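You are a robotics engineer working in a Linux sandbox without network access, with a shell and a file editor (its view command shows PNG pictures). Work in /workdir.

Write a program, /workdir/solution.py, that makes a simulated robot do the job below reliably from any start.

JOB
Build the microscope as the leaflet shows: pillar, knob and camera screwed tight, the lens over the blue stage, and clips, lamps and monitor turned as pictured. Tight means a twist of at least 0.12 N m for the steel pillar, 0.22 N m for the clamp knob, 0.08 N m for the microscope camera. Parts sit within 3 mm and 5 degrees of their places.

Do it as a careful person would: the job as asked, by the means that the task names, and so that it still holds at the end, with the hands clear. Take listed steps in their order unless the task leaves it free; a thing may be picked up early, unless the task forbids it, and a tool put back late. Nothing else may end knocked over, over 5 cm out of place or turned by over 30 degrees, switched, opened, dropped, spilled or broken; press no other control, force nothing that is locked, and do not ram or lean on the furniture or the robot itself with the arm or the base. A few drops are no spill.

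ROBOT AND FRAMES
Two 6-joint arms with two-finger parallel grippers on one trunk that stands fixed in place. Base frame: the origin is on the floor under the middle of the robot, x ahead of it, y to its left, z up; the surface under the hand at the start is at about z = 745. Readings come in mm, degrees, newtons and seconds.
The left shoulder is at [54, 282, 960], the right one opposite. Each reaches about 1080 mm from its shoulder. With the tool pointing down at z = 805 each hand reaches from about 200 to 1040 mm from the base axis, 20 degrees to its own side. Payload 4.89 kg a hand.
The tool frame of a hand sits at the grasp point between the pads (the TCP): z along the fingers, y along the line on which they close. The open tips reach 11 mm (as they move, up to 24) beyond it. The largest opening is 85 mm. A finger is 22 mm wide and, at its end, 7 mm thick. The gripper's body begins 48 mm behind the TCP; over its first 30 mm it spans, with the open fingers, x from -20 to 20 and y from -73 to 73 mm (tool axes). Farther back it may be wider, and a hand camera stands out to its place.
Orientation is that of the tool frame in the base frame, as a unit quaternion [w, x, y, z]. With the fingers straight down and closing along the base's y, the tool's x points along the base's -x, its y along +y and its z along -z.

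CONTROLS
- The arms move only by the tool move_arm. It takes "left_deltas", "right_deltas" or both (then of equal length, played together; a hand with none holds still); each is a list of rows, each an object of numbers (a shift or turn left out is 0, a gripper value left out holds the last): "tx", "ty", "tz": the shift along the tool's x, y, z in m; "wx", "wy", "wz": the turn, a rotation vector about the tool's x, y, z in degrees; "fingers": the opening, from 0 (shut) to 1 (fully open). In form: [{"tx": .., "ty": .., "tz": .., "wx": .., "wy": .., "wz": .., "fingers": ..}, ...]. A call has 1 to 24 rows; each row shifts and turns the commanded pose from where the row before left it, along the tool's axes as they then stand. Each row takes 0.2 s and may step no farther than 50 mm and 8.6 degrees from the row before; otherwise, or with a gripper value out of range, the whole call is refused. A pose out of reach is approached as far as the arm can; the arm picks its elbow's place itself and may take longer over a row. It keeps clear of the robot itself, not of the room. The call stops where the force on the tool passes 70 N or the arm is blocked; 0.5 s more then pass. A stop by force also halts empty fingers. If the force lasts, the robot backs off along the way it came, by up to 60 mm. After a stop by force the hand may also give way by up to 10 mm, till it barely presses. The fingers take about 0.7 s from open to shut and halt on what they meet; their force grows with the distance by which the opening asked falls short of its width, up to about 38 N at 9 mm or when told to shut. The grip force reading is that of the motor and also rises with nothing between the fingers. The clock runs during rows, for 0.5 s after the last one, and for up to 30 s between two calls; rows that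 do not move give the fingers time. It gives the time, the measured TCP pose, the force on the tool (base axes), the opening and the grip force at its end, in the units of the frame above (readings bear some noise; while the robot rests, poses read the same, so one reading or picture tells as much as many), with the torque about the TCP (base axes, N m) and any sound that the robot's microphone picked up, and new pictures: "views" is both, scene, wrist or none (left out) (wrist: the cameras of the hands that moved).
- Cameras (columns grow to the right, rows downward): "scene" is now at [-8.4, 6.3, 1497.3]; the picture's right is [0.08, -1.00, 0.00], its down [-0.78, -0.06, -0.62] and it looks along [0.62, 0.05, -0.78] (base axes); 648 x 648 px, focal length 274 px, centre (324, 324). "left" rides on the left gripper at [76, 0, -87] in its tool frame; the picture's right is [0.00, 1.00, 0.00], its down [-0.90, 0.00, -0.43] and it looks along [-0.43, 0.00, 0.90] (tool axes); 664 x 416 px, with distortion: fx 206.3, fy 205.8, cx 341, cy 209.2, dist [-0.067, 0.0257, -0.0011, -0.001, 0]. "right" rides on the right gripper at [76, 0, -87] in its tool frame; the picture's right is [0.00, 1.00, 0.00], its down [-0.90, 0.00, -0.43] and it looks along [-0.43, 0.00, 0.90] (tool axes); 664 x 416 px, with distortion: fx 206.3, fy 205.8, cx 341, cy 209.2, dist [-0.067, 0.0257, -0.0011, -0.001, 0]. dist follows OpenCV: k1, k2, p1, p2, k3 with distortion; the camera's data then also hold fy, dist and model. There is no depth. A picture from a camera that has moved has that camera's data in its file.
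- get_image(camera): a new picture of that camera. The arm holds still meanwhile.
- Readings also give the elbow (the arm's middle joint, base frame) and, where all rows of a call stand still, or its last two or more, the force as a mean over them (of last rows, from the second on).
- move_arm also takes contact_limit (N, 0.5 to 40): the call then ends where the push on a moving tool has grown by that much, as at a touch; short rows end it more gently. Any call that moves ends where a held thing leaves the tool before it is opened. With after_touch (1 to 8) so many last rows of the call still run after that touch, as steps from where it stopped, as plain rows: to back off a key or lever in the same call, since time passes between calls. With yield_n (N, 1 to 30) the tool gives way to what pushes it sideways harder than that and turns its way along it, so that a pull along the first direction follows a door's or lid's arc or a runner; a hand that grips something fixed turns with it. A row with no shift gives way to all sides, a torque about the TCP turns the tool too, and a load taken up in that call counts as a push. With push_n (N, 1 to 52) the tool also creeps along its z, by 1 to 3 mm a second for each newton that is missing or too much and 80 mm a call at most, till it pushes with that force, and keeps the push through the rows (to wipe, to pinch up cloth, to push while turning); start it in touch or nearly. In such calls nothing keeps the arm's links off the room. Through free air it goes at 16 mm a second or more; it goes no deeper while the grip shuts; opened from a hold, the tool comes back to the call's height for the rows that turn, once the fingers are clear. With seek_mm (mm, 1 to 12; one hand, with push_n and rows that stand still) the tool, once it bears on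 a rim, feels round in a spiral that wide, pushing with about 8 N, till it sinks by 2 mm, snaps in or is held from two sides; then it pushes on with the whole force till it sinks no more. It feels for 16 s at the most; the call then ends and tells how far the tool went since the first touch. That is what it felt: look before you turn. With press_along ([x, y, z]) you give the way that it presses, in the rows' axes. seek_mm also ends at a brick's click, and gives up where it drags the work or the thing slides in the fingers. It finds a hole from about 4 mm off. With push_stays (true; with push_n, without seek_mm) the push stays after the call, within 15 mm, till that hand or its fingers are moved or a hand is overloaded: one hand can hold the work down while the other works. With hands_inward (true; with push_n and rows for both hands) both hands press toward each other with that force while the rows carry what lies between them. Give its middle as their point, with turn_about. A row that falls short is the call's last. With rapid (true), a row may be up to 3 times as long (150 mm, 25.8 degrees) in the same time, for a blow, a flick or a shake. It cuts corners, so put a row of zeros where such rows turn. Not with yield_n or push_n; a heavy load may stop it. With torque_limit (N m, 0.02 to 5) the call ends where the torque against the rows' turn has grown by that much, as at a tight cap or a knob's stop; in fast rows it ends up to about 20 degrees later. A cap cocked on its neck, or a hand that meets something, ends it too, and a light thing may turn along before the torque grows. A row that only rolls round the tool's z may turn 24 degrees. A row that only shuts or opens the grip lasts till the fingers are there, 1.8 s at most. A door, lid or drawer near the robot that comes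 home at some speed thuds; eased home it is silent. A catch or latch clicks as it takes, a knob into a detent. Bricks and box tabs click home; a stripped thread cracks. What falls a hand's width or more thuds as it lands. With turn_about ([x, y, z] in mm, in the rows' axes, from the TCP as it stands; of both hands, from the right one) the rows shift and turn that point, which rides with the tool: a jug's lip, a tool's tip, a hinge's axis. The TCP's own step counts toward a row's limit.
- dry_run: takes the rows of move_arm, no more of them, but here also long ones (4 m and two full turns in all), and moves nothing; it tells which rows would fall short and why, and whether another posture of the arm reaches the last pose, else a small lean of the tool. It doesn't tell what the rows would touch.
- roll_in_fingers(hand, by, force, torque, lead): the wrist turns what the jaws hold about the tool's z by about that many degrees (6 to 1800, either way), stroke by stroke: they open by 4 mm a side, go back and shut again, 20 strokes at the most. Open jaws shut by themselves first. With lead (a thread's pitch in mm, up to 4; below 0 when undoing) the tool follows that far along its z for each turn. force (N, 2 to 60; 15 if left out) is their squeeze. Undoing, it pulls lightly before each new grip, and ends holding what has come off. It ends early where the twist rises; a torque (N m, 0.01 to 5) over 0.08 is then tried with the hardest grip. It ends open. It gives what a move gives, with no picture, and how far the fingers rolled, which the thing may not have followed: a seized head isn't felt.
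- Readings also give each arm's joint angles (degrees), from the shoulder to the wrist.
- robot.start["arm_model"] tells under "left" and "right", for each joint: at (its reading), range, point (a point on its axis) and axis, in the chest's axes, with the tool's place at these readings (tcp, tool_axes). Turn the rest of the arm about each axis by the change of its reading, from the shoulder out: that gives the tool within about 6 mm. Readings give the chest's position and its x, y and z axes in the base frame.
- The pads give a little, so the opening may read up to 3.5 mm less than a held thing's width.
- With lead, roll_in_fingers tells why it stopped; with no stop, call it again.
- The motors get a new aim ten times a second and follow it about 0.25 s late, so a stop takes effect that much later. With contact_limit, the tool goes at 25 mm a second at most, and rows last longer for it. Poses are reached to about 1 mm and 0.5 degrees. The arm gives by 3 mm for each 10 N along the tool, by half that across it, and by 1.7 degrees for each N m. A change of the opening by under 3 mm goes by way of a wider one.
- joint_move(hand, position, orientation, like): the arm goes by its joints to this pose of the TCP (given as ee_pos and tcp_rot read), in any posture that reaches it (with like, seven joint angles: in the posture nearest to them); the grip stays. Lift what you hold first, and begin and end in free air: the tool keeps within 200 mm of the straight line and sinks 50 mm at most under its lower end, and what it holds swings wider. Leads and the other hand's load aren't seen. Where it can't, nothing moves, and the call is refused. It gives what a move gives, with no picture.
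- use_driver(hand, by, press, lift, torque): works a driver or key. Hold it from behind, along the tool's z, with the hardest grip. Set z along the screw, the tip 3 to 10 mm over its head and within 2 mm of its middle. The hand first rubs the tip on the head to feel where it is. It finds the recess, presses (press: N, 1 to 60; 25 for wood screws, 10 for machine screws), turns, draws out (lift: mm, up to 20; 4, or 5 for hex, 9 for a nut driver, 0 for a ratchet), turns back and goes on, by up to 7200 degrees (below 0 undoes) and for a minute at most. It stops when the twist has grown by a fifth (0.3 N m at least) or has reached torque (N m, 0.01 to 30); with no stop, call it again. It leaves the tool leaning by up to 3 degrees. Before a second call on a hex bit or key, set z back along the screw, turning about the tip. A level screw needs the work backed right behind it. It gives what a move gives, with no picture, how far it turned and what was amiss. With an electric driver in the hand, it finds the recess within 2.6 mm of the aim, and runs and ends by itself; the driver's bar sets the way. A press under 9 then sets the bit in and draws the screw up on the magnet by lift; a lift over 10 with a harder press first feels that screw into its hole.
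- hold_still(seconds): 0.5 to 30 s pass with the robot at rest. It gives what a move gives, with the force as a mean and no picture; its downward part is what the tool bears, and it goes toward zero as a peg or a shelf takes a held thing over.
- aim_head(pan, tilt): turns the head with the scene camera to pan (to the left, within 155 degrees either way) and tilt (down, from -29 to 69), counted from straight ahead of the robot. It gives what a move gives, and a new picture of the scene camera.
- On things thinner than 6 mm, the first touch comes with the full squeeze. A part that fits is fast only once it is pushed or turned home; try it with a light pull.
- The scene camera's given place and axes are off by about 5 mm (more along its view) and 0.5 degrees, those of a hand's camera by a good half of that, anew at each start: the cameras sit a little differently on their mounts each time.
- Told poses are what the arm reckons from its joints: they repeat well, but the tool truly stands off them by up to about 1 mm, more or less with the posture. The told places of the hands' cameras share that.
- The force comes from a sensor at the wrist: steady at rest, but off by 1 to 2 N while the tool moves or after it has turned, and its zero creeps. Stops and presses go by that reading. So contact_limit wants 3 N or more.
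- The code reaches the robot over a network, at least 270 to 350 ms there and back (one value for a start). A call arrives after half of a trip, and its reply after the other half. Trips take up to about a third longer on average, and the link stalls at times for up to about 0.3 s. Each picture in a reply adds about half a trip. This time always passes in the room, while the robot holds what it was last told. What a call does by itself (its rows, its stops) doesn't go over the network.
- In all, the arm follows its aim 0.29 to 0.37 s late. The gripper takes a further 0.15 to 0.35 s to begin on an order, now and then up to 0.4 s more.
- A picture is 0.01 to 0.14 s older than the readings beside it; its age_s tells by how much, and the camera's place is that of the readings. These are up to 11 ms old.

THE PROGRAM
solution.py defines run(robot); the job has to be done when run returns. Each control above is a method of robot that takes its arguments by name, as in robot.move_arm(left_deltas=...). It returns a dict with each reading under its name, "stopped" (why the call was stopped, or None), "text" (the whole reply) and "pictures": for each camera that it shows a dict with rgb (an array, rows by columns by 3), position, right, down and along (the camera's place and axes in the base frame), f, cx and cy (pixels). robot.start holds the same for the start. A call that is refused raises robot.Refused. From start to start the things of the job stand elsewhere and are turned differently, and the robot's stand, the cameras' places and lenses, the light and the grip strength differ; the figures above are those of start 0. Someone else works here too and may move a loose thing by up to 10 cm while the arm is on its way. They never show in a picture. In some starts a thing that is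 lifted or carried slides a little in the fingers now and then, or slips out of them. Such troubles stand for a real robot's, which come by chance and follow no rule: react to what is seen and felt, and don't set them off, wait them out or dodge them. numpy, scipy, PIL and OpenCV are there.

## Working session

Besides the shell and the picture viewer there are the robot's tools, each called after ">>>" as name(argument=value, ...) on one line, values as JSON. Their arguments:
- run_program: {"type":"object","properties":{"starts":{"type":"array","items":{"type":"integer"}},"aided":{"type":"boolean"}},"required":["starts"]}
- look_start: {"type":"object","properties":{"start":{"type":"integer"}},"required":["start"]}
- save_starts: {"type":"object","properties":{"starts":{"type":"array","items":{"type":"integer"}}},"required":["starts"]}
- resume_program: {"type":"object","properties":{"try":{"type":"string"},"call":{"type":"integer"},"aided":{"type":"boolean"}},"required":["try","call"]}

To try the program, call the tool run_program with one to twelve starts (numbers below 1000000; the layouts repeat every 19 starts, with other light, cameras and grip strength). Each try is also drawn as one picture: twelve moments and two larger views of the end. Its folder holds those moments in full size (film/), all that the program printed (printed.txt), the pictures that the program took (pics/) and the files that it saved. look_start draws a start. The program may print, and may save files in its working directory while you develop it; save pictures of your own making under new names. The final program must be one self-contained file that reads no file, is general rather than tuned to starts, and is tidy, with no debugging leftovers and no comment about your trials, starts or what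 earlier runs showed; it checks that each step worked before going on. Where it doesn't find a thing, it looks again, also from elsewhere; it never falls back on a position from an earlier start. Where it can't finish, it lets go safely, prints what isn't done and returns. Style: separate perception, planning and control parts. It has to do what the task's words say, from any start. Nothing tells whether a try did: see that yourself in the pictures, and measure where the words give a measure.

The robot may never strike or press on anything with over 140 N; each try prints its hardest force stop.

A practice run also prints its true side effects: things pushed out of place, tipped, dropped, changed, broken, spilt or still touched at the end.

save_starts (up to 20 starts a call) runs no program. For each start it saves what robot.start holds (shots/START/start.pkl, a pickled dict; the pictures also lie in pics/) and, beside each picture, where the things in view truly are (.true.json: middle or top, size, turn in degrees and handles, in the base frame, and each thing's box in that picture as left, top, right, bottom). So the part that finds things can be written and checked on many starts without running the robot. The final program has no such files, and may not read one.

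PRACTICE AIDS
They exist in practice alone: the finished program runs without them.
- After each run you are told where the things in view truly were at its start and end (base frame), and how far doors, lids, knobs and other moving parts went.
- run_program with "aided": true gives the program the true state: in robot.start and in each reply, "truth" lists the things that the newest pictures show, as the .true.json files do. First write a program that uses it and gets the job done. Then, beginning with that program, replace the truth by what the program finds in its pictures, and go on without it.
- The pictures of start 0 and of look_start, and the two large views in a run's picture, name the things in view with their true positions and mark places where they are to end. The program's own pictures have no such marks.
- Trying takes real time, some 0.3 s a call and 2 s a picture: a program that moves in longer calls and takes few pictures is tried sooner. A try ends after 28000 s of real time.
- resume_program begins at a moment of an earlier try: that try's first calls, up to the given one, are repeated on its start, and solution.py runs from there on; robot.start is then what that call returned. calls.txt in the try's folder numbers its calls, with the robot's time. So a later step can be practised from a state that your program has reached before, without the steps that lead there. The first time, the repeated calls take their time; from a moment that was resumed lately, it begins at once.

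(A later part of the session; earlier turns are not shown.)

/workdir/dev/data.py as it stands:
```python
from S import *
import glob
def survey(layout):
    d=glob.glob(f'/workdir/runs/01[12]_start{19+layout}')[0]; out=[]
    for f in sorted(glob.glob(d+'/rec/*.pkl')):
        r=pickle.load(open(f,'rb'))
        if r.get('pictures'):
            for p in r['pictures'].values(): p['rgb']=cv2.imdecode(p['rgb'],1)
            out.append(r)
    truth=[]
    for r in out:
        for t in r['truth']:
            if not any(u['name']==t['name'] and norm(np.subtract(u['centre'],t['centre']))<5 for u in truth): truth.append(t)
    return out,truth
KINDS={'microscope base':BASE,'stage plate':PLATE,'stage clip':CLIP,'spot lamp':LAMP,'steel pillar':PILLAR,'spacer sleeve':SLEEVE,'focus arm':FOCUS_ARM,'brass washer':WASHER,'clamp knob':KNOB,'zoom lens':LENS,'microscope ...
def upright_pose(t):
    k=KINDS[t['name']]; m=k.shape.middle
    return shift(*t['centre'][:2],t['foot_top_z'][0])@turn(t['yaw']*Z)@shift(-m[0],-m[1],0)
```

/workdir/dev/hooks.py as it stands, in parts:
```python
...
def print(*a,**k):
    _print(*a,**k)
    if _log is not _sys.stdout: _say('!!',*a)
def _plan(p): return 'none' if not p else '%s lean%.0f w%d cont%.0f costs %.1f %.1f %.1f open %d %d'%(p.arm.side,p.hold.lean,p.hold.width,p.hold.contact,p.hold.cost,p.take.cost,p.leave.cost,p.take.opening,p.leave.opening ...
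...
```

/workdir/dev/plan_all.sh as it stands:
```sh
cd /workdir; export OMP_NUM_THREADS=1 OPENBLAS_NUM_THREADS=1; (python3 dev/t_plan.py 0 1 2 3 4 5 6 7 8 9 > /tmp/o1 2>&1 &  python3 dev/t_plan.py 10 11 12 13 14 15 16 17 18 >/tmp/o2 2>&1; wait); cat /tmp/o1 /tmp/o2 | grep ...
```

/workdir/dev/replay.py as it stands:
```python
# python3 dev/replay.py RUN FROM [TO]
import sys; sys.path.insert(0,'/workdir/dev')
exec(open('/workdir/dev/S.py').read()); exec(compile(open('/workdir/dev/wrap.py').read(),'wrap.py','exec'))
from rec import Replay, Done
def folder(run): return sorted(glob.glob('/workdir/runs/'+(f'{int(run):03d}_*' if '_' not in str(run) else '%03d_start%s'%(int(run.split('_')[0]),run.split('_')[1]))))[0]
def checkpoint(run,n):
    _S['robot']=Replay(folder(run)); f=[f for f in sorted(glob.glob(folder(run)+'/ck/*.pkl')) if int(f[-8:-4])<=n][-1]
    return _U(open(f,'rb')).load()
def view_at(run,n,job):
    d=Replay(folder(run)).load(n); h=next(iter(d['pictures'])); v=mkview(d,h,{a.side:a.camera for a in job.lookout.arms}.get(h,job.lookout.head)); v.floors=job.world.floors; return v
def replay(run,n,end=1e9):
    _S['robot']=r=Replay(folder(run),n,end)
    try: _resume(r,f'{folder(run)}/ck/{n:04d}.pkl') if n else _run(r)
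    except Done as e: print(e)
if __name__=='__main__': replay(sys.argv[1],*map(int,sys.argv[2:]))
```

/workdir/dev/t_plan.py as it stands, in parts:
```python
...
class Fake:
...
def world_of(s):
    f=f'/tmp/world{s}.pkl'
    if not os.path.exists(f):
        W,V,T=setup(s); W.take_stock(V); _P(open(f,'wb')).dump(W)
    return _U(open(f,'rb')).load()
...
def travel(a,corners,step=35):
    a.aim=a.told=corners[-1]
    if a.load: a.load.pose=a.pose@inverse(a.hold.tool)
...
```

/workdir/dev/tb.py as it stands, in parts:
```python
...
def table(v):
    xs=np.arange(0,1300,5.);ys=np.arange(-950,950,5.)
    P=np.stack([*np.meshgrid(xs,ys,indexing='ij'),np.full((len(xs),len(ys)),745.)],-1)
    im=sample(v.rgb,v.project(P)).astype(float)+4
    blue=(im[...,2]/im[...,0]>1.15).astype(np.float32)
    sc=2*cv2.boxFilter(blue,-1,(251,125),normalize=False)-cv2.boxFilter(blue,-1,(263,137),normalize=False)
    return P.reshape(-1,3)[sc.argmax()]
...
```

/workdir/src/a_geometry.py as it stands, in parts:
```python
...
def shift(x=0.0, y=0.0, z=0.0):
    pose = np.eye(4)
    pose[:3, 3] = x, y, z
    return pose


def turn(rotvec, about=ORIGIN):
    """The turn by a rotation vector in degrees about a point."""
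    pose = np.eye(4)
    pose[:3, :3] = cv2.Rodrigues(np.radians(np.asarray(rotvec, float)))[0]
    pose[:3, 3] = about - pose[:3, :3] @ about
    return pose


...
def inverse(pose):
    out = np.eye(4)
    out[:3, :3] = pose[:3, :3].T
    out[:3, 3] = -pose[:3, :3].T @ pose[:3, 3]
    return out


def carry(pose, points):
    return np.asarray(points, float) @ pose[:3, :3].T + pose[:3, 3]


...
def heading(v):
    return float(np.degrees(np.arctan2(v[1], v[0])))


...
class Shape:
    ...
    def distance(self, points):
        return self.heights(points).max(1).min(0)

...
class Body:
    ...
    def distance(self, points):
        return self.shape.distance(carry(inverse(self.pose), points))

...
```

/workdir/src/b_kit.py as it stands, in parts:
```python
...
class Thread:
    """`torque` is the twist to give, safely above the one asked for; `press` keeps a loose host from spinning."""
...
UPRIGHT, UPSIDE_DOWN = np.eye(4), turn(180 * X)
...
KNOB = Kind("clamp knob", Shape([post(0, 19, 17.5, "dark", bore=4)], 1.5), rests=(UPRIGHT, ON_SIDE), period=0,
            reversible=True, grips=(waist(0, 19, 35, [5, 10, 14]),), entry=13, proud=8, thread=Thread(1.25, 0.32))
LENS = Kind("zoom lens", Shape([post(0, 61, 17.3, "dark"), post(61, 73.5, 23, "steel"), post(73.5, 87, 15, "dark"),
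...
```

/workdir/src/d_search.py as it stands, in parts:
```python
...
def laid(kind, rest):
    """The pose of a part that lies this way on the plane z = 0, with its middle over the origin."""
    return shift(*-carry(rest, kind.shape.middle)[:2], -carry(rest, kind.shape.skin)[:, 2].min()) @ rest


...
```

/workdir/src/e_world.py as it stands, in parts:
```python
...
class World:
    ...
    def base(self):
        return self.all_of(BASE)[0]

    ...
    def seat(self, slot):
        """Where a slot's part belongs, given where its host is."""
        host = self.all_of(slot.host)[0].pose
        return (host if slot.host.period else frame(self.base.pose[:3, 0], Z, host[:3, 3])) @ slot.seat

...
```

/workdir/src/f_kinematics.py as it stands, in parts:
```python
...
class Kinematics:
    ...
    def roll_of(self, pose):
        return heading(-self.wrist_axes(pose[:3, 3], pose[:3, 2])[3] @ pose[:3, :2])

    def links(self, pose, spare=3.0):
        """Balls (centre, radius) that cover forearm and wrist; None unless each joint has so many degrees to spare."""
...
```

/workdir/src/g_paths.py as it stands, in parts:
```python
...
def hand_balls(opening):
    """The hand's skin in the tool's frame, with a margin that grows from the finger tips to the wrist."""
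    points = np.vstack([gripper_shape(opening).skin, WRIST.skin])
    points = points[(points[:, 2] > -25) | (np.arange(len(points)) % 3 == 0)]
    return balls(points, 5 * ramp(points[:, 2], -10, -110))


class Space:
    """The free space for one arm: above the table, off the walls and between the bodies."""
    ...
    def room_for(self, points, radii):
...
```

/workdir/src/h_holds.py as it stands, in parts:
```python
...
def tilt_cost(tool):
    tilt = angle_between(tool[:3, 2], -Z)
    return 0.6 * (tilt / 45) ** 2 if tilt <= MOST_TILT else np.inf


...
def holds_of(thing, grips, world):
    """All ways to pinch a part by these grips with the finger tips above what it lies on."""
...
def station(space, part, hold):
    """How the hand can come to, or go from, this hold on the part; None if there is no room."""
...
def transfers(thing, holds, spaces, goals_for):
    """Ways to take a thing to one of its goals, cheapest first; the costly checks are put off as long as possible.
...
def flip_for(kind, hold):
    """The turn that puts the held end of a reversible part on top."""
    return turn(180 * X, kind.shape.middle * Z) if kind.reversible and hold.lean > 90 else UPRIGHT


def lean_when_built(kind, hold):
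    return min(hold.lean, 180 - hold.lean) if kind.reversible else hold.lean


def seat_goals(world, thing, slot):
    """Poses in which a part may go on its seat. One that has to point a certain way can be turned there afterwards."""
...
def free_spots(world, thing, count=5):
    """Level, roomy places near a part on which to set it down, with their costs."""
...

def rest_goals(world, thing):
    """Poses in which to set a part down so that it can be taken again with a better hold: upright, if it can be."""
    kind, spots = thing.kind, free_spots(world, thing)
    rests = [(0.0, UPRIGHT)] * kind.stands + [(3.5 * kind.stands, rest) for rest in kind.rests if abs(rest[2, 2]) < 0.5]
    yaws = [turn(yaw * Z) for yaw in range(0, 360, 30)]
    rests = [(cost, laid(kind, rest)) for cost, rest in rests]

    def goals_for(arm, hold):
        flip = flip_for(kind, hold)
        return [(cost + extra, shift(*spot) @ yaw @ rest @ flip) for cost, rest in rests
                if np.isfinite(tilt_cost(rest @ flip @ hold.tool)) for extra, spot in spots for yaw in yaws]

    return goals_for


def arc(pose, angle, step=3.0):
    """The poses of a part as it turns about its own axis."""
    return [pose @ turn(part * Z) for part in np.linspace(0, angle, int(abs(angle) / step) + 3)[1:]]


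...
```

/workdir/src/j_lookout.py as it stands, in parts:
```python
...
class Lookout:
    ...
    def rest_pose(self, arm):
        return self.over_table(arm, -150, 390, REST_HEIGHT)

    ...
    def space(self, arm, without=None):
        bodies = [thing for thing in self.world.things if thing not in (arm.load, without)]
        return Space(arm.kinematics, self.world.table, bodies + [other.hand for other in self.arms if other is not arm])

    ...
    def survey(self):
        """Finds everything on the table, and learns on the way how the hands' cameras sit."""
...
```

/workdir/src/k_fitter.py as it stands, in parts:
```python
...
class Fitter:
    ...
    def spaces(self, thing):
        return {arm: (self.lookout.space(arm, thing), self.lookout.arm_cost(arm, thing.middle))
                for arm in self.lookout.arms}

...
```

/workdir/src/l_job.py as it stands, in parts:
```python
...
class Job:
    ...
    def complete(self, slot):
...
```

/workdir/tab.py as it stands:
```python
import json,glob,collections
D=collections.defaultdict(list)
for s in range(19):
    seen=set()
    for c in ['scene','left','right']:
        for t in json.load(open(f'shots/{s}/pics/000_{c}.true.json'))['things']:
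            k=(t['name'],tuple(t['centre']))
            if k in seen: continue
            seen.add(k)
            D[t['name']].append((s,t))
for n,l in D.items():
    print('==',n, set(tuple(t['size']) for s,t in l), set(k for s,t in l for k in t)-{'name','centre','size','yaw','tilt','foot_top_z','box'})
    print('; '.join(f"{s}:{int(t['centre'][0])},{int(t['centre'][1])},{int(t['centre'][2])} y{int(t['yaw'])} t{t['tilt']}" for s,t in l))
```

```bash
cd /workdir && python3 - <<'EOF'
import re
p='src/h_holds.py'; s=open(p).read()
old=s[s.index('def rest_goals'):s.index('def arc(')]
new='''def rest_goals(world, thing):
    """Poses in which to set a part down for a better hold: upright if it can be, or else with its top to the robot."""
    kind, spots = thing.kind, free_spots(world, thing)
    rests = [(0.0, UPRIGHT)] * kind.stands + [(3.5 * kind.stands, rest) for rest in kind.rests if abs(rest[2, 2]) < 0.5]
    groups = []
    for cost, rest in rests:
        poses = [turn(yaw * Z) @ laid(kind, rest) for yaw in range(0, 360, 30)]
        groups.append([(cost + extra + (pose[0, 2] + 1) * (not kind.stands), shift(*spot) @ pose)
                       for extra, spot in spots for pose in poses])

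    def goals_for(arm, hold):
        flip = flip_for(kind, hold)
        return [(cost, pose @ flip) for group in groups if np.isfinite(tilt_cost(group[0][1] @ flip @ hold.tool))
                for cost, pose in group]

    return goals_for


'''
s=s.replace(old,new); open(p,'w').write(s)
p='src/b_kit.py'; s=open(p).read(); s=s.replace('Thread(1.25, 0.32)','Thread(1.25, 0.3)'); open(p,'w').write(s)
EOF
timeout 570 bash dev/plan_all.sh
```

```text
there is no way to take the spot lamp; trying again
0 pla:l0/0.8 cli:l0/0.2 cli:l0/0.2 lam:NONE lam:l90/0.5 DOWN lam:l60/1.7 lam:NONE lam:NONE(4s) lam:NONE MISHAP Mishap: there is no way to take the spot lamp 9s
1 pla:l0/0.8 cli:l0/0.2 cli:l0/0.2 lam:NONE lam:l105/0.5 DOWN lam:NONE lam:l90/0.5 DOWN lam:NONE lam:l90/0.5 DOWN lam:NONE lam:l90/0.5 DOWN lam:NONE lam:l90/0.5 DOWN lam:NONE lam:l90/0.5 DOWN lam:NONE lam:l90/0.5 DOWN lam:NONE lam:l90/0.5 DOWN lam:NONE lam:l90/0.5 DOWN lam:NONE lam:l90/0.5 DOWN lam:NONE lam:l90/0.5 DOWN lam:NONE
2 pla:l0/0.8 cli:l0/0.2 cli:l0/0.2 lam:NONE lam:l90/1.5 DOWN lam:l60/0.9 T15 lam:l0/0.4 lam:l30/1.7 pil:r0/0.0 pil:r0/0.0 sle:l15/0.2 arm:r0/0.1 was:l0/0.0 kno:r0/0.0 kno:r0/0.0 len:r0/0.5 cam:r0/0.0 cam:r0/0.0 mon:l0/0.0 14s
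3 pla:l0/0.8 cli:l0/0.2 cli:l0/1.0 lam:l45/1.2 lam:NONE lam:l90/0.5 DOWN lam:l45/1.4 pil:r0/0.0 pil:r0/0.0 sle:r15/0.2 arm:r0/0.1 was:l0/0.0 kno:r0/0.0 kno:r0/0.0 len:r0/0.5 cam:r0/0.0 cam:r0/0.0 mon:l0/0.0 17s
4 pla:l0/0.8 cli:l0/0.2 cli:l0/0.2 lam:NONE lam:l90/0.5 DOWN lam:NONE lam:l90/0.5 DOWN lam:NONE lam:l90/0.5 DOWN lam:NONE lam:l90/0.5 DOWN lam:NONE lam:l90/0.5 DOWN lam:NONE lam:l90/0.5 DOWN lam:NONE lam:l90/0.5 DOWN lam:NONE lam:l90/0.5 DOWN lam:NONE lam:l90/0.5 DOWN lam:NONE lam:l90/0.5 DOWN lam:NONE lam:l90/0.5 DOWN lam:NONE 
5 pla:l0/0.8 cli:l0/0.2 cli:l15/0.2 lam:NONE lam:l90/2.5 DOWN lam:NONE lam:l90/0.5 DOWN lam:NONE lam:l90/0.5 DOWN lam:NONE lam:l90/0.5 DOWN lam:NONE lam:l90/0.5 DOWN lam:NONE lam:l90/0.5 DOWN lam:NONE lam:l90/0.5 DOWN lam:NONE lam:l90/0.5 DOWN lam:NONE lam:l90/0.5 DOWN lam:NONE lam:l90/0.5 DOWN lam:NONE lam:l90/0.5 DOWN lam:NONE
6 pla:l0/0.8 cli:l0/0.2 cli:l0/0.2 lam:l60/3.8 lam:l60/1.3 pil:r0/0.0 pil:r0/0.0 sle:r15/0.2 arm:r0/0.1 was:l0/0.0 kno:l0/0.0 kno:l0/0.0 len:r0/0.5 cam:r0/0.0 cam:r0/0.0 mon:l0/0.0 13s
7 pla:l0/0.8 cli:l0/0.2 cli:l0/0.2 lam:l45/1.4 lam:l30/2.7 pil:r0/0.0 pil:r0/0.0 sle:NONE sle:r60/0.9 DOWN sle:r15/0.2 arm:r0/0.1 was:l0/0.0 kno:r0/0.0 kno:r0/0.0 len:r0/0.5 cam:r0/0.0 cam:r0/0.0 mon:l0/0.0 14s
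there is no way to take the stage clip; trying again
8 pla:l0/0.8 cli:l0/0.2 cli:NONE cli:NONE cli:NONE MISHAP Mishap: there is no way to take the stage clip 4s
9 pla:l0/0.8 cli:l0/0.2 cli:l0/0.2 lam:l45/1.3 lam:NONE lam:l90/0.5 DOWN lam:NONE lam:l90/0.5 DOWN lam:NONE lam:l90/0.5 DOWN lam:NONE lam:l90/0.5 DOWN lam:NONE lam:l90/0.5 DOWN lam:NONE lam:l90/0.5 DOWN lam:NONE lam:l90/0.5 DOWN lam:NONE lam:l90/0.5 DOWN lam:NONE lam:l90/0.5 DOWN lam:NONE lam:l90/0.5 DOWN lam:NONE lam:l90/0.5 DO
10 pla:l0/0.8 cli:l0/0.2 cli:l0/0.3 lam:l60/0.8 lam:NONE lam:l89/3.3 DOWN lam:l60/0.9 T180 lam:r0/0.4 pil:r0/0.0 pil:r0/0.0 sle:r15/0.2 arm:r0/0.4 was:l0/0.0 kno:r0/0.0 kno:r0/0.0 len:r0/0.5 cam:r0/0.0 cam:r0/0.0 mon:l0/0.0 16s
11 pla:l0/0.8 cli:l0/0.2 cli:l0/0.2 lam:l45/1.3 lam:l45/1.2 pil:r0/0.0 pil:r0/0.0 sle:NONE sle:r75/0.5 DOWN sle:NONE sle:r60/0.7 DOWN sle:r15/0.2 arm:r0/0.2 was:l0/0.0 kno:r0/0.0 kno:r0/0.0 len:NONE len:r60/1.0 DOWN len:r0/0.5 cam:r0/0.0 cam:r0/0.0 mon:l0/0.0 18s
12 pla:l0/0.8 cli:l0/0.2 cli:l0/0.2 lam:l45/1.4 lam:NONE lam:l75/1.4 DOWN lam:l45/1.4 pil:r0/0.0 pil:l0/0.0 sle:r15/0.2 arm:r0/0.1 was:l0/0.0 kno:r0/0.0 kno:l0/0.0 len:r0/0.5 cam:r0/0.0 cam:r0/0.0 mon:l0/0.0 14s
13 pla:l0/0.8 cli:l15/0.2 cli:l15/0.7 lam:l60/0.9 lam:l60/0.9 T-75 lam:l0/0.4 pil:r0/0.0 pil:r0/0.0 sle:r15/0.2 arm:r0/0.1 was:l0/0.0 kno:r0/0.0 kno:r0/0.0 len:r0/0.5 cam:NONE cam:r60/1.3 DOWN cam:r0/0.0 cam:r0/0.0 mon:l0/0.0 15s
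14 pla:l0/0.8 cli:l0/0.2 cli:l0/0.2 lam:l30/1.7 lam:l45/1.2 pil:r0/0.0 pil:r0/0.0 sle:r15/0.2 arm:r0/0.1 was:l0/0.0 kno:l0/0.0 kno:r0/0.0 len:r0/0.5 cam:r0/0.0 cam:r0/0.0 mon:l0/0.0 13s
there is no way to take the stage clip; trying again
15 pla:l0/0.8 cli:l0/0.2 cli:NONE cli:NONE cli:NONE MISHAP Mishap: there is no way to take the stage clip 5s
16 pla:l0/0.8 cli:l0/0.2 cli:l0/0.2 lam:l45/1.7 lam:l60/0.9 T-29 lam:l0/0.4 pil:r0/0.0 pil:r0/0.0 sle:r15/0.2 arm:r0/0.1 was:l0/0.0 kno:l0/0.0 kno:l0/0.0 len:r0/0.5 cam:r0/0.0 cam:r0/0.0 mon:l0/0.0 13s
17 pla:l0/0.8 cli:l0/0.2 cli:l0/0.2 lam:l45/1.3 lam:NONE lam:l90/1.1 DOWN lam:l45/1.4 T45 lam:l0/0.4 pil:r0/0.0 pil:l0/0.0 sle:r15/0.2 arm:r0/0.4 was:l0/0.0 kno:l0/0.0 kno:l0/0.0 len:r0/0.5 cam:r0/0.0 cam:r0/0.0 mon:l0/0.0 15s
18 pla:l0/0.8 cli:l0/0.2 cli:l0/0.2 lam:l45/1.0 lam:l45/1.2 T45 lam:l0/0.4 pil:r0/0.0 pil:l0/0.0 sle:r15/0.2 arm:r0/0.1 was:l0/0.0 kno:l0/0.0 kno:l0/0.0 len:r0/0.5 cam:r0/0.0 cam:r0/0.0 mon:l0/0.0 17s
```

```bash
cd /workdir && cat > dev/why.py <<'EOF'
from collections import Counter
def why(space,part,hold):
    tool, shut = part.pose @ hold.tool, hand_balls(hold.width)
    if not np.isfinite(tilt_cost(tool)): return 'tilt'
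    if part.distance(carry(tool, shut[:, :3])).min() < -1.2: return 'self'
    L=space.kinematics.links(tool)
    if abs(space.kinematics.roll_of(tool)) > 160: return 'roll'
    if L is None: return 'ik'
    for nm,(P,R) in dict(links=(L[:,:3],L[:,3]),hand=(carry(tool,shut[:,:3]),shut[:,3])).items():
        if space.room_for(P,R)<GRAZING:
            if Space(space.kinematics,space.table,[]).room_for(P,R)<GRAZING: return nm+(' table' if (P[:,2]-R).min()<746 else ' wall')
            return nm+' '+min(((b.distance(P)-R).min(),getattr(getattr(b,'kind',None),'name','hand')) for b,_,_ in space.boxes)[1]
    return 'ok' if station(space,part,hold) else 'open'
def explain(job,thing,slot=None,every=False):
    W=job.world; k=thing.kind
    holds=[h for h in holds_of(thing,k.grips,W) if every or lean_when_built(k,h)<=k.lean]; sp=job.fitter.spaces(thing)
    print(k.name,thing.middle,'z',thing.pose[:3,2],'x',thing.pose[:3,0],len(holds),'holds; base',W.base.pose[:3,3],round(heading(W.base.pose[:3,0])),'table',W.table.pose[:3,3])
    for arm in sp:
        R=[why(sp[arm][0],thing,h) for h in holds]
        print(' ',arm.side,dict(Counter(R)))
        good=[h for h,r in zip(holds,R) if r=='ok']
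        print('   good',[(round(h.lean),h.width,round(h.cost,1)) for h in sorted(good,key=lambda h:h.cost)][:8])
        if slot:
            g=seat_goals(W,thing,slot); print('   seat',dict(Counter(why(sp[arm][0],thing.at(p),h) for h in good for c,p in g(arm,h))))
    if slot:
        for i,(c,p) in zip(range(4),transfers(thing,holds,sp,g)): print('   %.2f'%c,_plan(p),round(heading((inverse(W.seat(slot))@p.leave.pose)[:3,0])))
EOF
cat > /tmp/dbg1.py <<'EOF'
import sys
A=sys.argv[1:]; sys.argv=['x']
exec(open('/workdir/dev/t_plan.py').read()); exec(open('/workdir/dev/why.py').read())
ATTEMPTS=4
for s in map(int,A):
    r=_S['robot']=Fake(); r.start=survey(s)[0][0]; W=world_of(s)
    job=Job(r); job.world=job.lookout.world=job.fitter.world=W
    for a in job.lookout.arms: travel(a,[job.lookout.rest_pose(a)])
    for slot in LEAFLET_STEPS:
        try: ok_=job.complete(slot); ev=False
        except Mishap: ok_=False; ev=True
        if not ok_:
            print('=====',s)
            thing=max([t for t in W.loose_parts if t.kind is slot.kind],key=lambda t:(t.set_downs,t.score))
            explain(job,thing,None if ev else slot,ev); break
EOF
export OMP_NUM_THREADS=1; python3 /tmp/dbg1.py 0 1 4 5 9 8 2>&1 | cut -c1-300
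```

```text
there is no way to take the spot lamp; trying again
===== 0
spot lamp [434.8 429.4 762. ] z [-1.   0.1 -0.2] x [-0.2 -0.6  0.8] 302 holds; base [446.9  21.9 745. ] 95 table [563.   46.1 745. ]
  left {'self': 70, 'ok': 137, 'ik': 24, 'links small monitor': 18, 'roll': 13, 'open': 28, 'hand peg board': 4, 'links wall': 6, 'hand table': 2}
   good [(101, 16, np.float64(1.9)), (101, 16, np.float64(1.9)), (112, 16, np.float64(1.9)), (112, 16, np.float64(1.9)), (101, 16, np.float64(2.0)), (101, 16, np.float64(2.0)), (89, 16, np.float64(2.0)), (89, 16, np.float64(2.0))]
  right {'self': 70, 'hand hand': 66, 'links hand': 48, 'ik': 98, 'links small monitor': 18, 'ok': 2}
   good [(69, 16, np.float64(3.0)), (69, 16, np.float64(4.2))]
===== 1
spot lamp [860.3 301.  753. ] z [-1.  0.  0.] x [-0. -1.  0.] 98 holds; base [571.6  36.6 745. ] -95 table [712.4  -4.  745. ]
  left {'links table': 5, 'links small monitor': 6, 'open': 7, 'hand small monitor': 1, 'self': 60, 'roll': 15, 'links spot lamp': 4}
   good []
   seat {}
  right {'ik': 38, 'self': 60}
   good []
   seat {}
===== 4
spot lamp [689.8 371.6 753. ] z [-1.  0.  0.] x [-0. -1.  0.] 98 holds; base [391.2  20.4 745. ] -61 table [562.2  46.8 745. ]
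  left {'links table': 5, 'links small monitor': 5, 'open': 10, 'self': 60, 'roll': 15, 'hand table': 2, 'hand small monitor': 1}
   good []
   seat {}
  right {'ik': 38, 'self': 60}
   good []
   seat {}
===== 5
spot lamp [849.8 299.  753. ] z [-1.  0.  0.] x [-0. -1.  0.] 98 holds; base [492.2 -27.2 745. ] -97 table [661.9 -45.9 745. ]
  left {'links table': 5, 'links small monitor': 10, 'self': 60, 'roll': 15, 'open': 4, 'links wall': 4}
   good []
   seat {}
  right {'ik': 38, 'self': 60}
   good []
   seat {}
===== 9
spot lamp [429.2 420.4 753. ] z [-1.  0.  0.] x [-0. -1.  0.] 98 holds; base [532.4   7.8 745. ] -93 table [661.4  -4.5 745. ]
  left {'ik': 34, 'open': 4, 'self': 60}
   good []
   seat {}
  right {'hand table': 5, 'hand hand': 16, 'ok': 4, 'self': 60, 'open': 5, 'ik': 8}
   good [(30, 16, np.float64(1.7)), (45, 16, np.float64(1.7)), (45, 16, np.float64(2.4)), (60, 6, np.float64(2.9))]
   seat {'ok': 47, 'hand spot lamp': 10, 'roll': 12, 'open': 8, 'links steel pillar': 11, 'hand steel pillar': 7, 'links leaflet': 1}
   5.52 right lean30 w16 cont14 costs 1.7 0.6 0.0 open 28 28 0
   6.83 right lean30 w16 cont14 costs 1.7 0.6 0.0 open 28 28 15
   6.87 right lean30 w16 cont14 costs 1.7 0.6 0.0 open 28 28 -15
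   6.93 right lean30 w16 cont14 costs 1.7 0.6 0.0 open 28 28 30
there is no way to take the stage clip; trying again
===== 8
stage clip [ 613.9 -288.3  761.5] z [-0.2 -0.5  0.8] x [-1.   0.  -0.3] 616 holds; base [560.  -16.1 745. ] -96 table [761.3 -45.6 745. ]
  left {'ik': 375, 'links hand': 128, 'hand microscope camera': 56, 'links stage plate': 2, 'roll': 42, 'hand hand': 13}
   good []
  right {'hand microscope camera': 585, 'hand table': 3, 'roll': 21, 'links steel pillar': 6, 'open': 1}
   good []
```

```bash
cd /workdir && cat dev/t_find.py && python3 tab.py | head -60
```

```text
import sys; sys.path.insert(0,'/workdir/dev')
from data import *
import time
cv2.setNumThreads(1)
def setup(s):
    R,T=survey(s); v=mkview(R[1],'scene',Camera()); W=World(v); W.read_overview(v)
    C={h:Camera() for h in ('left','right')}; V=[mkview(r,h,C[h]) for r in R[2:] for h in r['pictures']]
    for v in V: v.floors=W.floors
    for h in C:
        U=[v for v in V if v.name==h]; learn_table_colour(U)
        if h=='left': W.orient_base(U[-3:]); W.ori=[round(agreement(fit(Body(BASE.shape.fittings, p), U[-3:], np.array([3, 3, 2, 0.01, 0.01, 1])), U[-3:]),2) for p in (W.base.pose,turn(180*Z,W.base.middle)@W.base.pose)]
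        P=calibrate(U[-4:],W.base)
        if h=='left': W.base.pose=shift(z=745-P[2,3])@P
        C[h].bias=shift(*(W.base.pose[:3,3]-P[:3,3]))
    p0=W.table.pose[:2,3]
    for t in W.all_of(PEG_BOARD,LEAFLET)+[W.table]: W.sharpen(t,V)
    W.ori=[*(W.table.pose[:2,3]-p0).round(),agreement(W.table,V),agreement(Body(LEAFLET.shape.slab,W.things[0].pose),V)]
    return W,V,T
if __name__=='__main__':
  ims=[]
  for s in map(int,sys.argv[2:]):
    t0=time.time(); W,V,T=setup(s); W.take_stock(V); txt=''
    for th in W.things:
        k=th.kind
        if k is LEAFLET: continue
        t=min((t for t in T if KINDS.get(t['name']) is k),key=lambda t:norm(th.middle-t['centre'])); e=norm(th.middle-t['centre']); tl=angle_between(th.pose[:3,2],Z)
        dy=wrap(heading(th.pose[:3,0])-t['yaw'],90 if k is CAMERA else 360) if k.period and tl<30 else 0
        if k.grips: txt+=' %s%d'%(k.name.split()[-1][:2],100*th.score)
        if e>3 or abs(tl-min(t['tilt'],180-t['tilt'] if k.reversible else 180))>6 or abs(dy)>5:
            print('   FAIL',s,k.name,'%.1f tilt %d/%d dyaw %d score %.2f'%(e,tl,t['tilt'],dy,th.score))
            ims+=[draw(v,[th],n=250,label=f'{s} {k.name}') for v in best_views(th,V,[],2)]
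    print(s,np.array(W.ori),txt,[k.name for k in W.missing()],'%.0fs'%(time.time()-t0))
  if ims: cv2.imwrite(sys.argv[1],mosaic(ims,6))
== microscope base {(170.0, 206.0, 39.0)} set()
0:422,20,764 y95 t0; 1:595,34,764 y-95 t0; 2:531,68,764 y-77 t0; 3:591,87,764 y-92 t0; 4:412,32,764 y-61 t0; 5:516,-29,764 y-97 t0; 6:371,-36,764 y98 t0; 7:522,29,764 y-101 t0; 8:585,-19,764 y-96 t0; 9:557,7,764 y-93 t0; 10:461,-31,764 y-90 t0; 11:540,-24,764 y-106 t0; 12:503,40,764 y-1 t0; 13:531,15,764 y112 t0; 14:513,-77,764 y173 t0; 15:590,-25,764 y-85 t0; 16:623,3,764 y88 t0; 17:617,-25,764 y-1 t0; 18:615,-44,764 y-56 t0
== stage plate {(58.0, 58.0, 6.0)} set()
0:370,370,766 y-90 t0; 1:520,320,766 y-90 t0; 2:461,371,766 y-92 t0; 3:470,420,766 y-90 t0; 4:345,370,766 y-87 t0; 5:450,270,766 y-94 t0; 6:331,360,766 y-98 t0; 7:399,402,766 y-87 t0; 8:557,271,766 y-91 t0; 9:515,303,766 y-94 t0; 10:421,330,766 y-99 t0; 11:440,345,766 y-95 t0; 12:347,365,766 y-94 t0; 13:480,339,766 y-97 t0; 14:370,270,766 y-90 t0; 15:475,366,766 y-95 t0; 16:464,366,766 y-93 t0; 17:470,270,766 y-90 t0; 18:478,277,766 y-90 t0
== stage clip {(43.0, 14.0, 18.0)} set()
0:394,164,754 y-58 t0; 0:531,511,754 y78 t0; 1:730,435,754 y-136 t0; 1:441,238,754 y-166 t0; 2:609,495,754 y-41 t0; 2:449,212,764 y21 t0; 3:759,329,754 y-46 t0; 3:474,222,754 y-83 t0; 4:698,339,754 y157 t0; 4:431,414,764 y-83 t0; 5:661,308,764 y173 t0; 5:432,110,764 y3 t0; 6:355,243,764 y86 t0; 6:470,102,754 y-178 t0; 7:474,264,764 y1 t0; 7:499,168,754 y-141 t0; 8:542,89,765 y179 t90; 8:883,182,754 y123 t0; 9:646,444,754 y-40 t0; 9:417,248,754 y-148 t0; 10:318,256,754 y122 t0; 10:556,121,756 y-94 t23; 11:585,118,754 y-19 t0; 11:392,133,754 y122 t0; 12:326,109,754 y-72 t0; 12:502,505,754 y123 t0; 13:554,391,764 y54 t0; 13:625,198,764 y-57 t0; 14:466,88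,756 y77 t6; 14:711,238,754 y-115 t0; 15:591,355,764 y1 t0; 15:618,233,764 y31 t0; 16:510,454,754 y-26 t0; 16:482,99,754 y-62 t0; 17:725,358,754 y24 t0; 17:411,12,754 y140 t0; 18:605,311,764 y-101 t0; 18:489,411,754 y79 t0
== spot lamp {(44.0, 17.0, 79.0)} set()
0:375,480,753 y-110 t90; 0:434,430,762 y-109 t100; 1:584,398,758 y-145 t104; 1:789,247,753 y-76 t90; 2:541,287,763 y72 t90; 2:366,242,753 y-2 t90; 3:365,326,753 y-5 t90; 3:576,533,753 y143 t90; 4:394,205,759 y-76 t95; 4:499,233,763 y-174 t90; 5:734,153,753 y-159 t90; 5:697,241,760 y88 t108; 6:577,275,759 y80 t106; 6:565,318,759 y35 t100; 7:542,394,763 y-77 t90; 7:288,294,753 y178 t90; 8:483,329,758 y-153 t104; 8:656,318,759 y-4 t82; 9:602,254,763 y-164 t90; 9:466,422,753 y179 t90; 10:466,188,763 y19 t90; 10:621,333,764 y171 t99; 11:334,366,753 y-2 t90; 11:534,332,763 y-123 t90; 12:346,466,753 y32 t90; 12:431,445,760 y171 t107; 13:701,68,753 y-9 t90; 13:733,300,755 y114 t95; 14:281,95,753 y-100 t90; 14:482,169,763 y41 t90; 15:587,164,760 y-10 t107; 15:580,275,763 y161 t90; 16:575,201,759 y31 t100; 16:401,176,759 y-45 t105; 17:411,242,759 y-131 t100; 17:542,173,763 y-169 t90; 18:393,264,753 y-62 t90; 18:392,168,753 y176 t90
== spacer sleeve {(30.0, 30.0, 90.0)} set()
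0:749,-257,790 y70 t0; 1:533,-121,790 y18 t0; 2:714,102,790 y167 t0; 3:417,-99,800 y-129 t0; 4:627,26,790 y-116 t0; 5:662,45,790 y180 t0; 6:291,-314,800 y16 t0; 7:675,-291,760 y90 t90; 8:754,-82,790 y-177 t0; 9:720,-269,790 y18 t0; 10:387,-154,790 y-149 t0; 11:761,-301,759 y-91 t90; 12:296,-97,790 y-21 t0; 13:697,-42,790 y-45 t0; 14:359,-221,800 y-59 t0; 15:795,-258,790 y-130 t0; 16:740,-233,790 y124 t0; 17:437,-245,800 y-60 t0; 18:481,-231,800 y170 t0
== focus arm {(113.0, 144.0, 40.0)} set()
0:432,-298,775 y33 t0; 1:510,-361,775 y-69 t0; 2:516,-318,775 y-72 t0; 3:404,-262,775 y-71 t0; 4:505,-458,765 y-22 t0; 5:470,-441,775 y-117 t0; 6:321,-416,775 y-167 t0; 7:457,-251,775 y-167 t0; 8:809,-432,779 y-145 t11; 9:438,-294,775 y-155 t0; 10:462,-444,775 y149 t7; 11:515,-333,775 y-91 t0; 12:408,-270,775 y-19 t0; 13:532,-377,775 y-16 t0; 14:395,-427,775 y-143 t0; 15:474,-316,775 y137 t0; 16:565,-228,775 y-91 t0; 17:667,-517,772 y-8 t6; 18:465,-416,775 y-101 t0
== brass washer {(34.0, 32.0, 3.0)} set()
0:370,265,764 y-90 t0; 1:520,215,764 y-90 t0; 2:458,266,764 y-92 t0; 3:470,315,764 y-90 t0; 4:350,265,764 y-87 t0; 5:444,165,764 y-94 t0; 6:317,256,764 y-98 t0; 7:405,297,764 y-87 t0; 8:555,166,764 y-91 t0; 9:506,198,764 y-94 t0; 10:405,226,764 y-99 t0; 11:430,241,764 y-95 t0; 12:340,261,764 y-94 t0; 13:468,234,764 y-97 t0; 14:370,165,764 y-90 t0; 15:466,261,764 y-95 t0; 16:459,261,764 y-93 t0; 17:470,165,764 y-90 t0; 18:478,172,764 y-90 t0
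== zoom lens {(46.0, 46.0, 92.0)} set()
0:601,50,791 y62 t0; 1:765,-323,766 y91 t85; 2:538,-108,801 y-120 t0; 3:770,-336,791 y-62 t0; 4:581,-263,801 y-56 t0; 5:692,-145,791 y-118 t0; 6:522,-291,801 y-18 t0; 7:665,-387,791 y-176 t0; 8:488,-212,791 y-155 t0; 9:570,-433,791 y-52 t0; 10:759,-346,791 y-33 t0; 11:764,-412,766 y-111 t85; 12:599,-260,801 y144 t0; 13:406,-216,791 y55 t0; 14:648,-385,791 y28 t0; 15:612,-383,801 y18 t0; 16:820,-297,791 y52 t0; 17:634,-171,791 y88 t0; 18:612,-509,791 y105 t0
== small monitor {(108.0, 17.0, 118.0)} set()
0:572,325,814 y-90 t0; 1:722,275,814 y-90 t0; 2:662,320,814 y-92 t0; 3:672,375,814 y-90 t0; 4:549,334,814 y-87 t0; 5:649,212,814 y-94 t0; 6:525,288,814 y-98 t0; 7:603,368,814 y-87 t0; 8:758,222,814 y-91 t0; 9:713,242,814 y-94 t0; 10:614,254,814 y-99 t0; 11:637,281,814 y-95 t0; 12:545,308,814 y-94 t0; 13:675,270,814 y-97 t0; 14:572,225,814 y-90 t0; 15:672,305,814 y-95 t0; 16:663,311,814 y-93 t0; 17:672,225,814 y-90 t0; 18:680,233,814 y-90 t0
== steel pillar {(20.0, 20.0, 146.0)} set()
0:560,-140,828 y-90 t0; 1:671,-223,828 y-93 t0; 2:659,-126,828 y-91 t0; 3:630,-132,828 y-90 t0; 4:560,-140,828 y-90 t0; 5:660,-240,828 y-90 t0; 6:485,-222,828 y-80 t0; 7:581,-133,828 y-90 t0; 8:799,-242,828 y-92 t0; 9:632,-163,828 y-89 t0; 10:560,-240,828 y-90 t0; 11:660,-206,828 y-91 t0; 12:569,-137,828 y-92 t0; 13:697,-205,828 y-87 t0; 14:560,-240,828 y-90 t0; 15:626,-197,828 y-92 t0; 16:660,-140,828 y-90 t0; 17:635,-282,828 y-94 t0; 18:641,-226,828 y-87 t0
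== clamp knob {(36.0, 34.0, 19.0)} set()
0:306,-240,754 y84 t0; 1:448,112,754 y167 t0; 2:748,-247,754 y-106 t0; 3:447,7,754 y16 t0; 4:296,-213,754 y41 t0; 5:404,-221,754 y-5 t0; 6:557,20,754 y-23 t0; 7:283,-145,754 y31 t0; 8:631,-193,760 y-153 t42; 9:551,-183,764 y-12 t0; 10:680,-323,754 y104 t0; 11:354,-276,754 y58 t0; 12:420,-419,754 y-141 t0; 13:694,-307,764 y15 t0; 14:331,19,754 y62 t0; 15:495,134,754 y-62 t0; 16:427,87,754 y-11 t0; 17:454,-90,754 y74 t0; 18:436,50,754 y91 t0
== microscope camera {(44.0, 44.0, 46.0)} set()
0:647,-199,767 y100 t90; 1:623,-128,768 y-116 t0; 2:379,-144,768 y83 t0; 3:545,-296,778 y-178 t0; 4:624,-133,769 y-134 t5; 5:743,-297,768 y101 t0; 6:439,-356,778 y-172 t0; 7:318,85,768 y38 t0; 8:609,-263,778 y11 t0; 9:795,-259,768 y120 t0; 10:277,-257,768 y-113 t0; 11:630,-280,778 y-161 t0; 12:479,-108,778 y-86 t0; 13:790,-379,767 y89 t90; 14:328,-97,768 y-86 t0; 15:423,-4,768 y-36 t0; 16:662,-410,768 y-127 t0; 17:765,-378,768 y37 t0; 18:676,-379,778 y149 t0
== parts board {(240.0, 265.0, 22.0)} set()
0:462,-225,756 y-90 t0; 1:569,-303,756 y-93 t0; 2:559,-209,756 y-91 t0; 3:532,-217,756 y-90 t0; 4:463,-225,756 y-90 t0; 5:563,-325,756 y-90 t0; 7:484,-217,756 y-90 t0; 8:699,-324,756 y-92 t0; 10:463,-325,756 y-90 t0; 11:560,-289,756 y-91 t0; 12:469,-219,756 y-92 t0; 13:604,-295,756 y-87 t0; 14:463,-325,756 y-90 t0; 15:526,-279,756 y-92 t0; 16:563,-225,756 y-90 t0; 17:533,-360,756 y-94 t0; 18:549,-316,756 y-87 t0
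== microscope leaflet {(420.0, 193.0, 265.0)} set()
0:769,50,878 y-90 t0; 4:777,33,878 y-90 t0; 6:710,-72,878 y-94 t0; 7:762,29,878 y-90 t0; 9:859,37,878 y-89 t0; 10:769,-50,878 y-90 t0; 11:817,-25,878 y-88 t0; 12:756,28,878 y-90 t0; 14:770,-49,878 y-90 t0; 15:854,32,878 y-94 t0
== peg board {(220.0, 265.0, 28.0)} set()
1:613,265,759 y-90 t0; 2:552,313,759 y-92 t0; 3:562,365,759 y-90 t0; 5:539,209,759 y-94 t0; 6:416,293,759 y-98 t0; 8:648,214,759 y-91 t0; 9:603,241,759 y-94 t0; 13:566,273,759 y-97 t0; 16:554,307,759 y-93 t0; 17:563,215,759 y-90 t0; 18:570,222,759 y-90 t0
```

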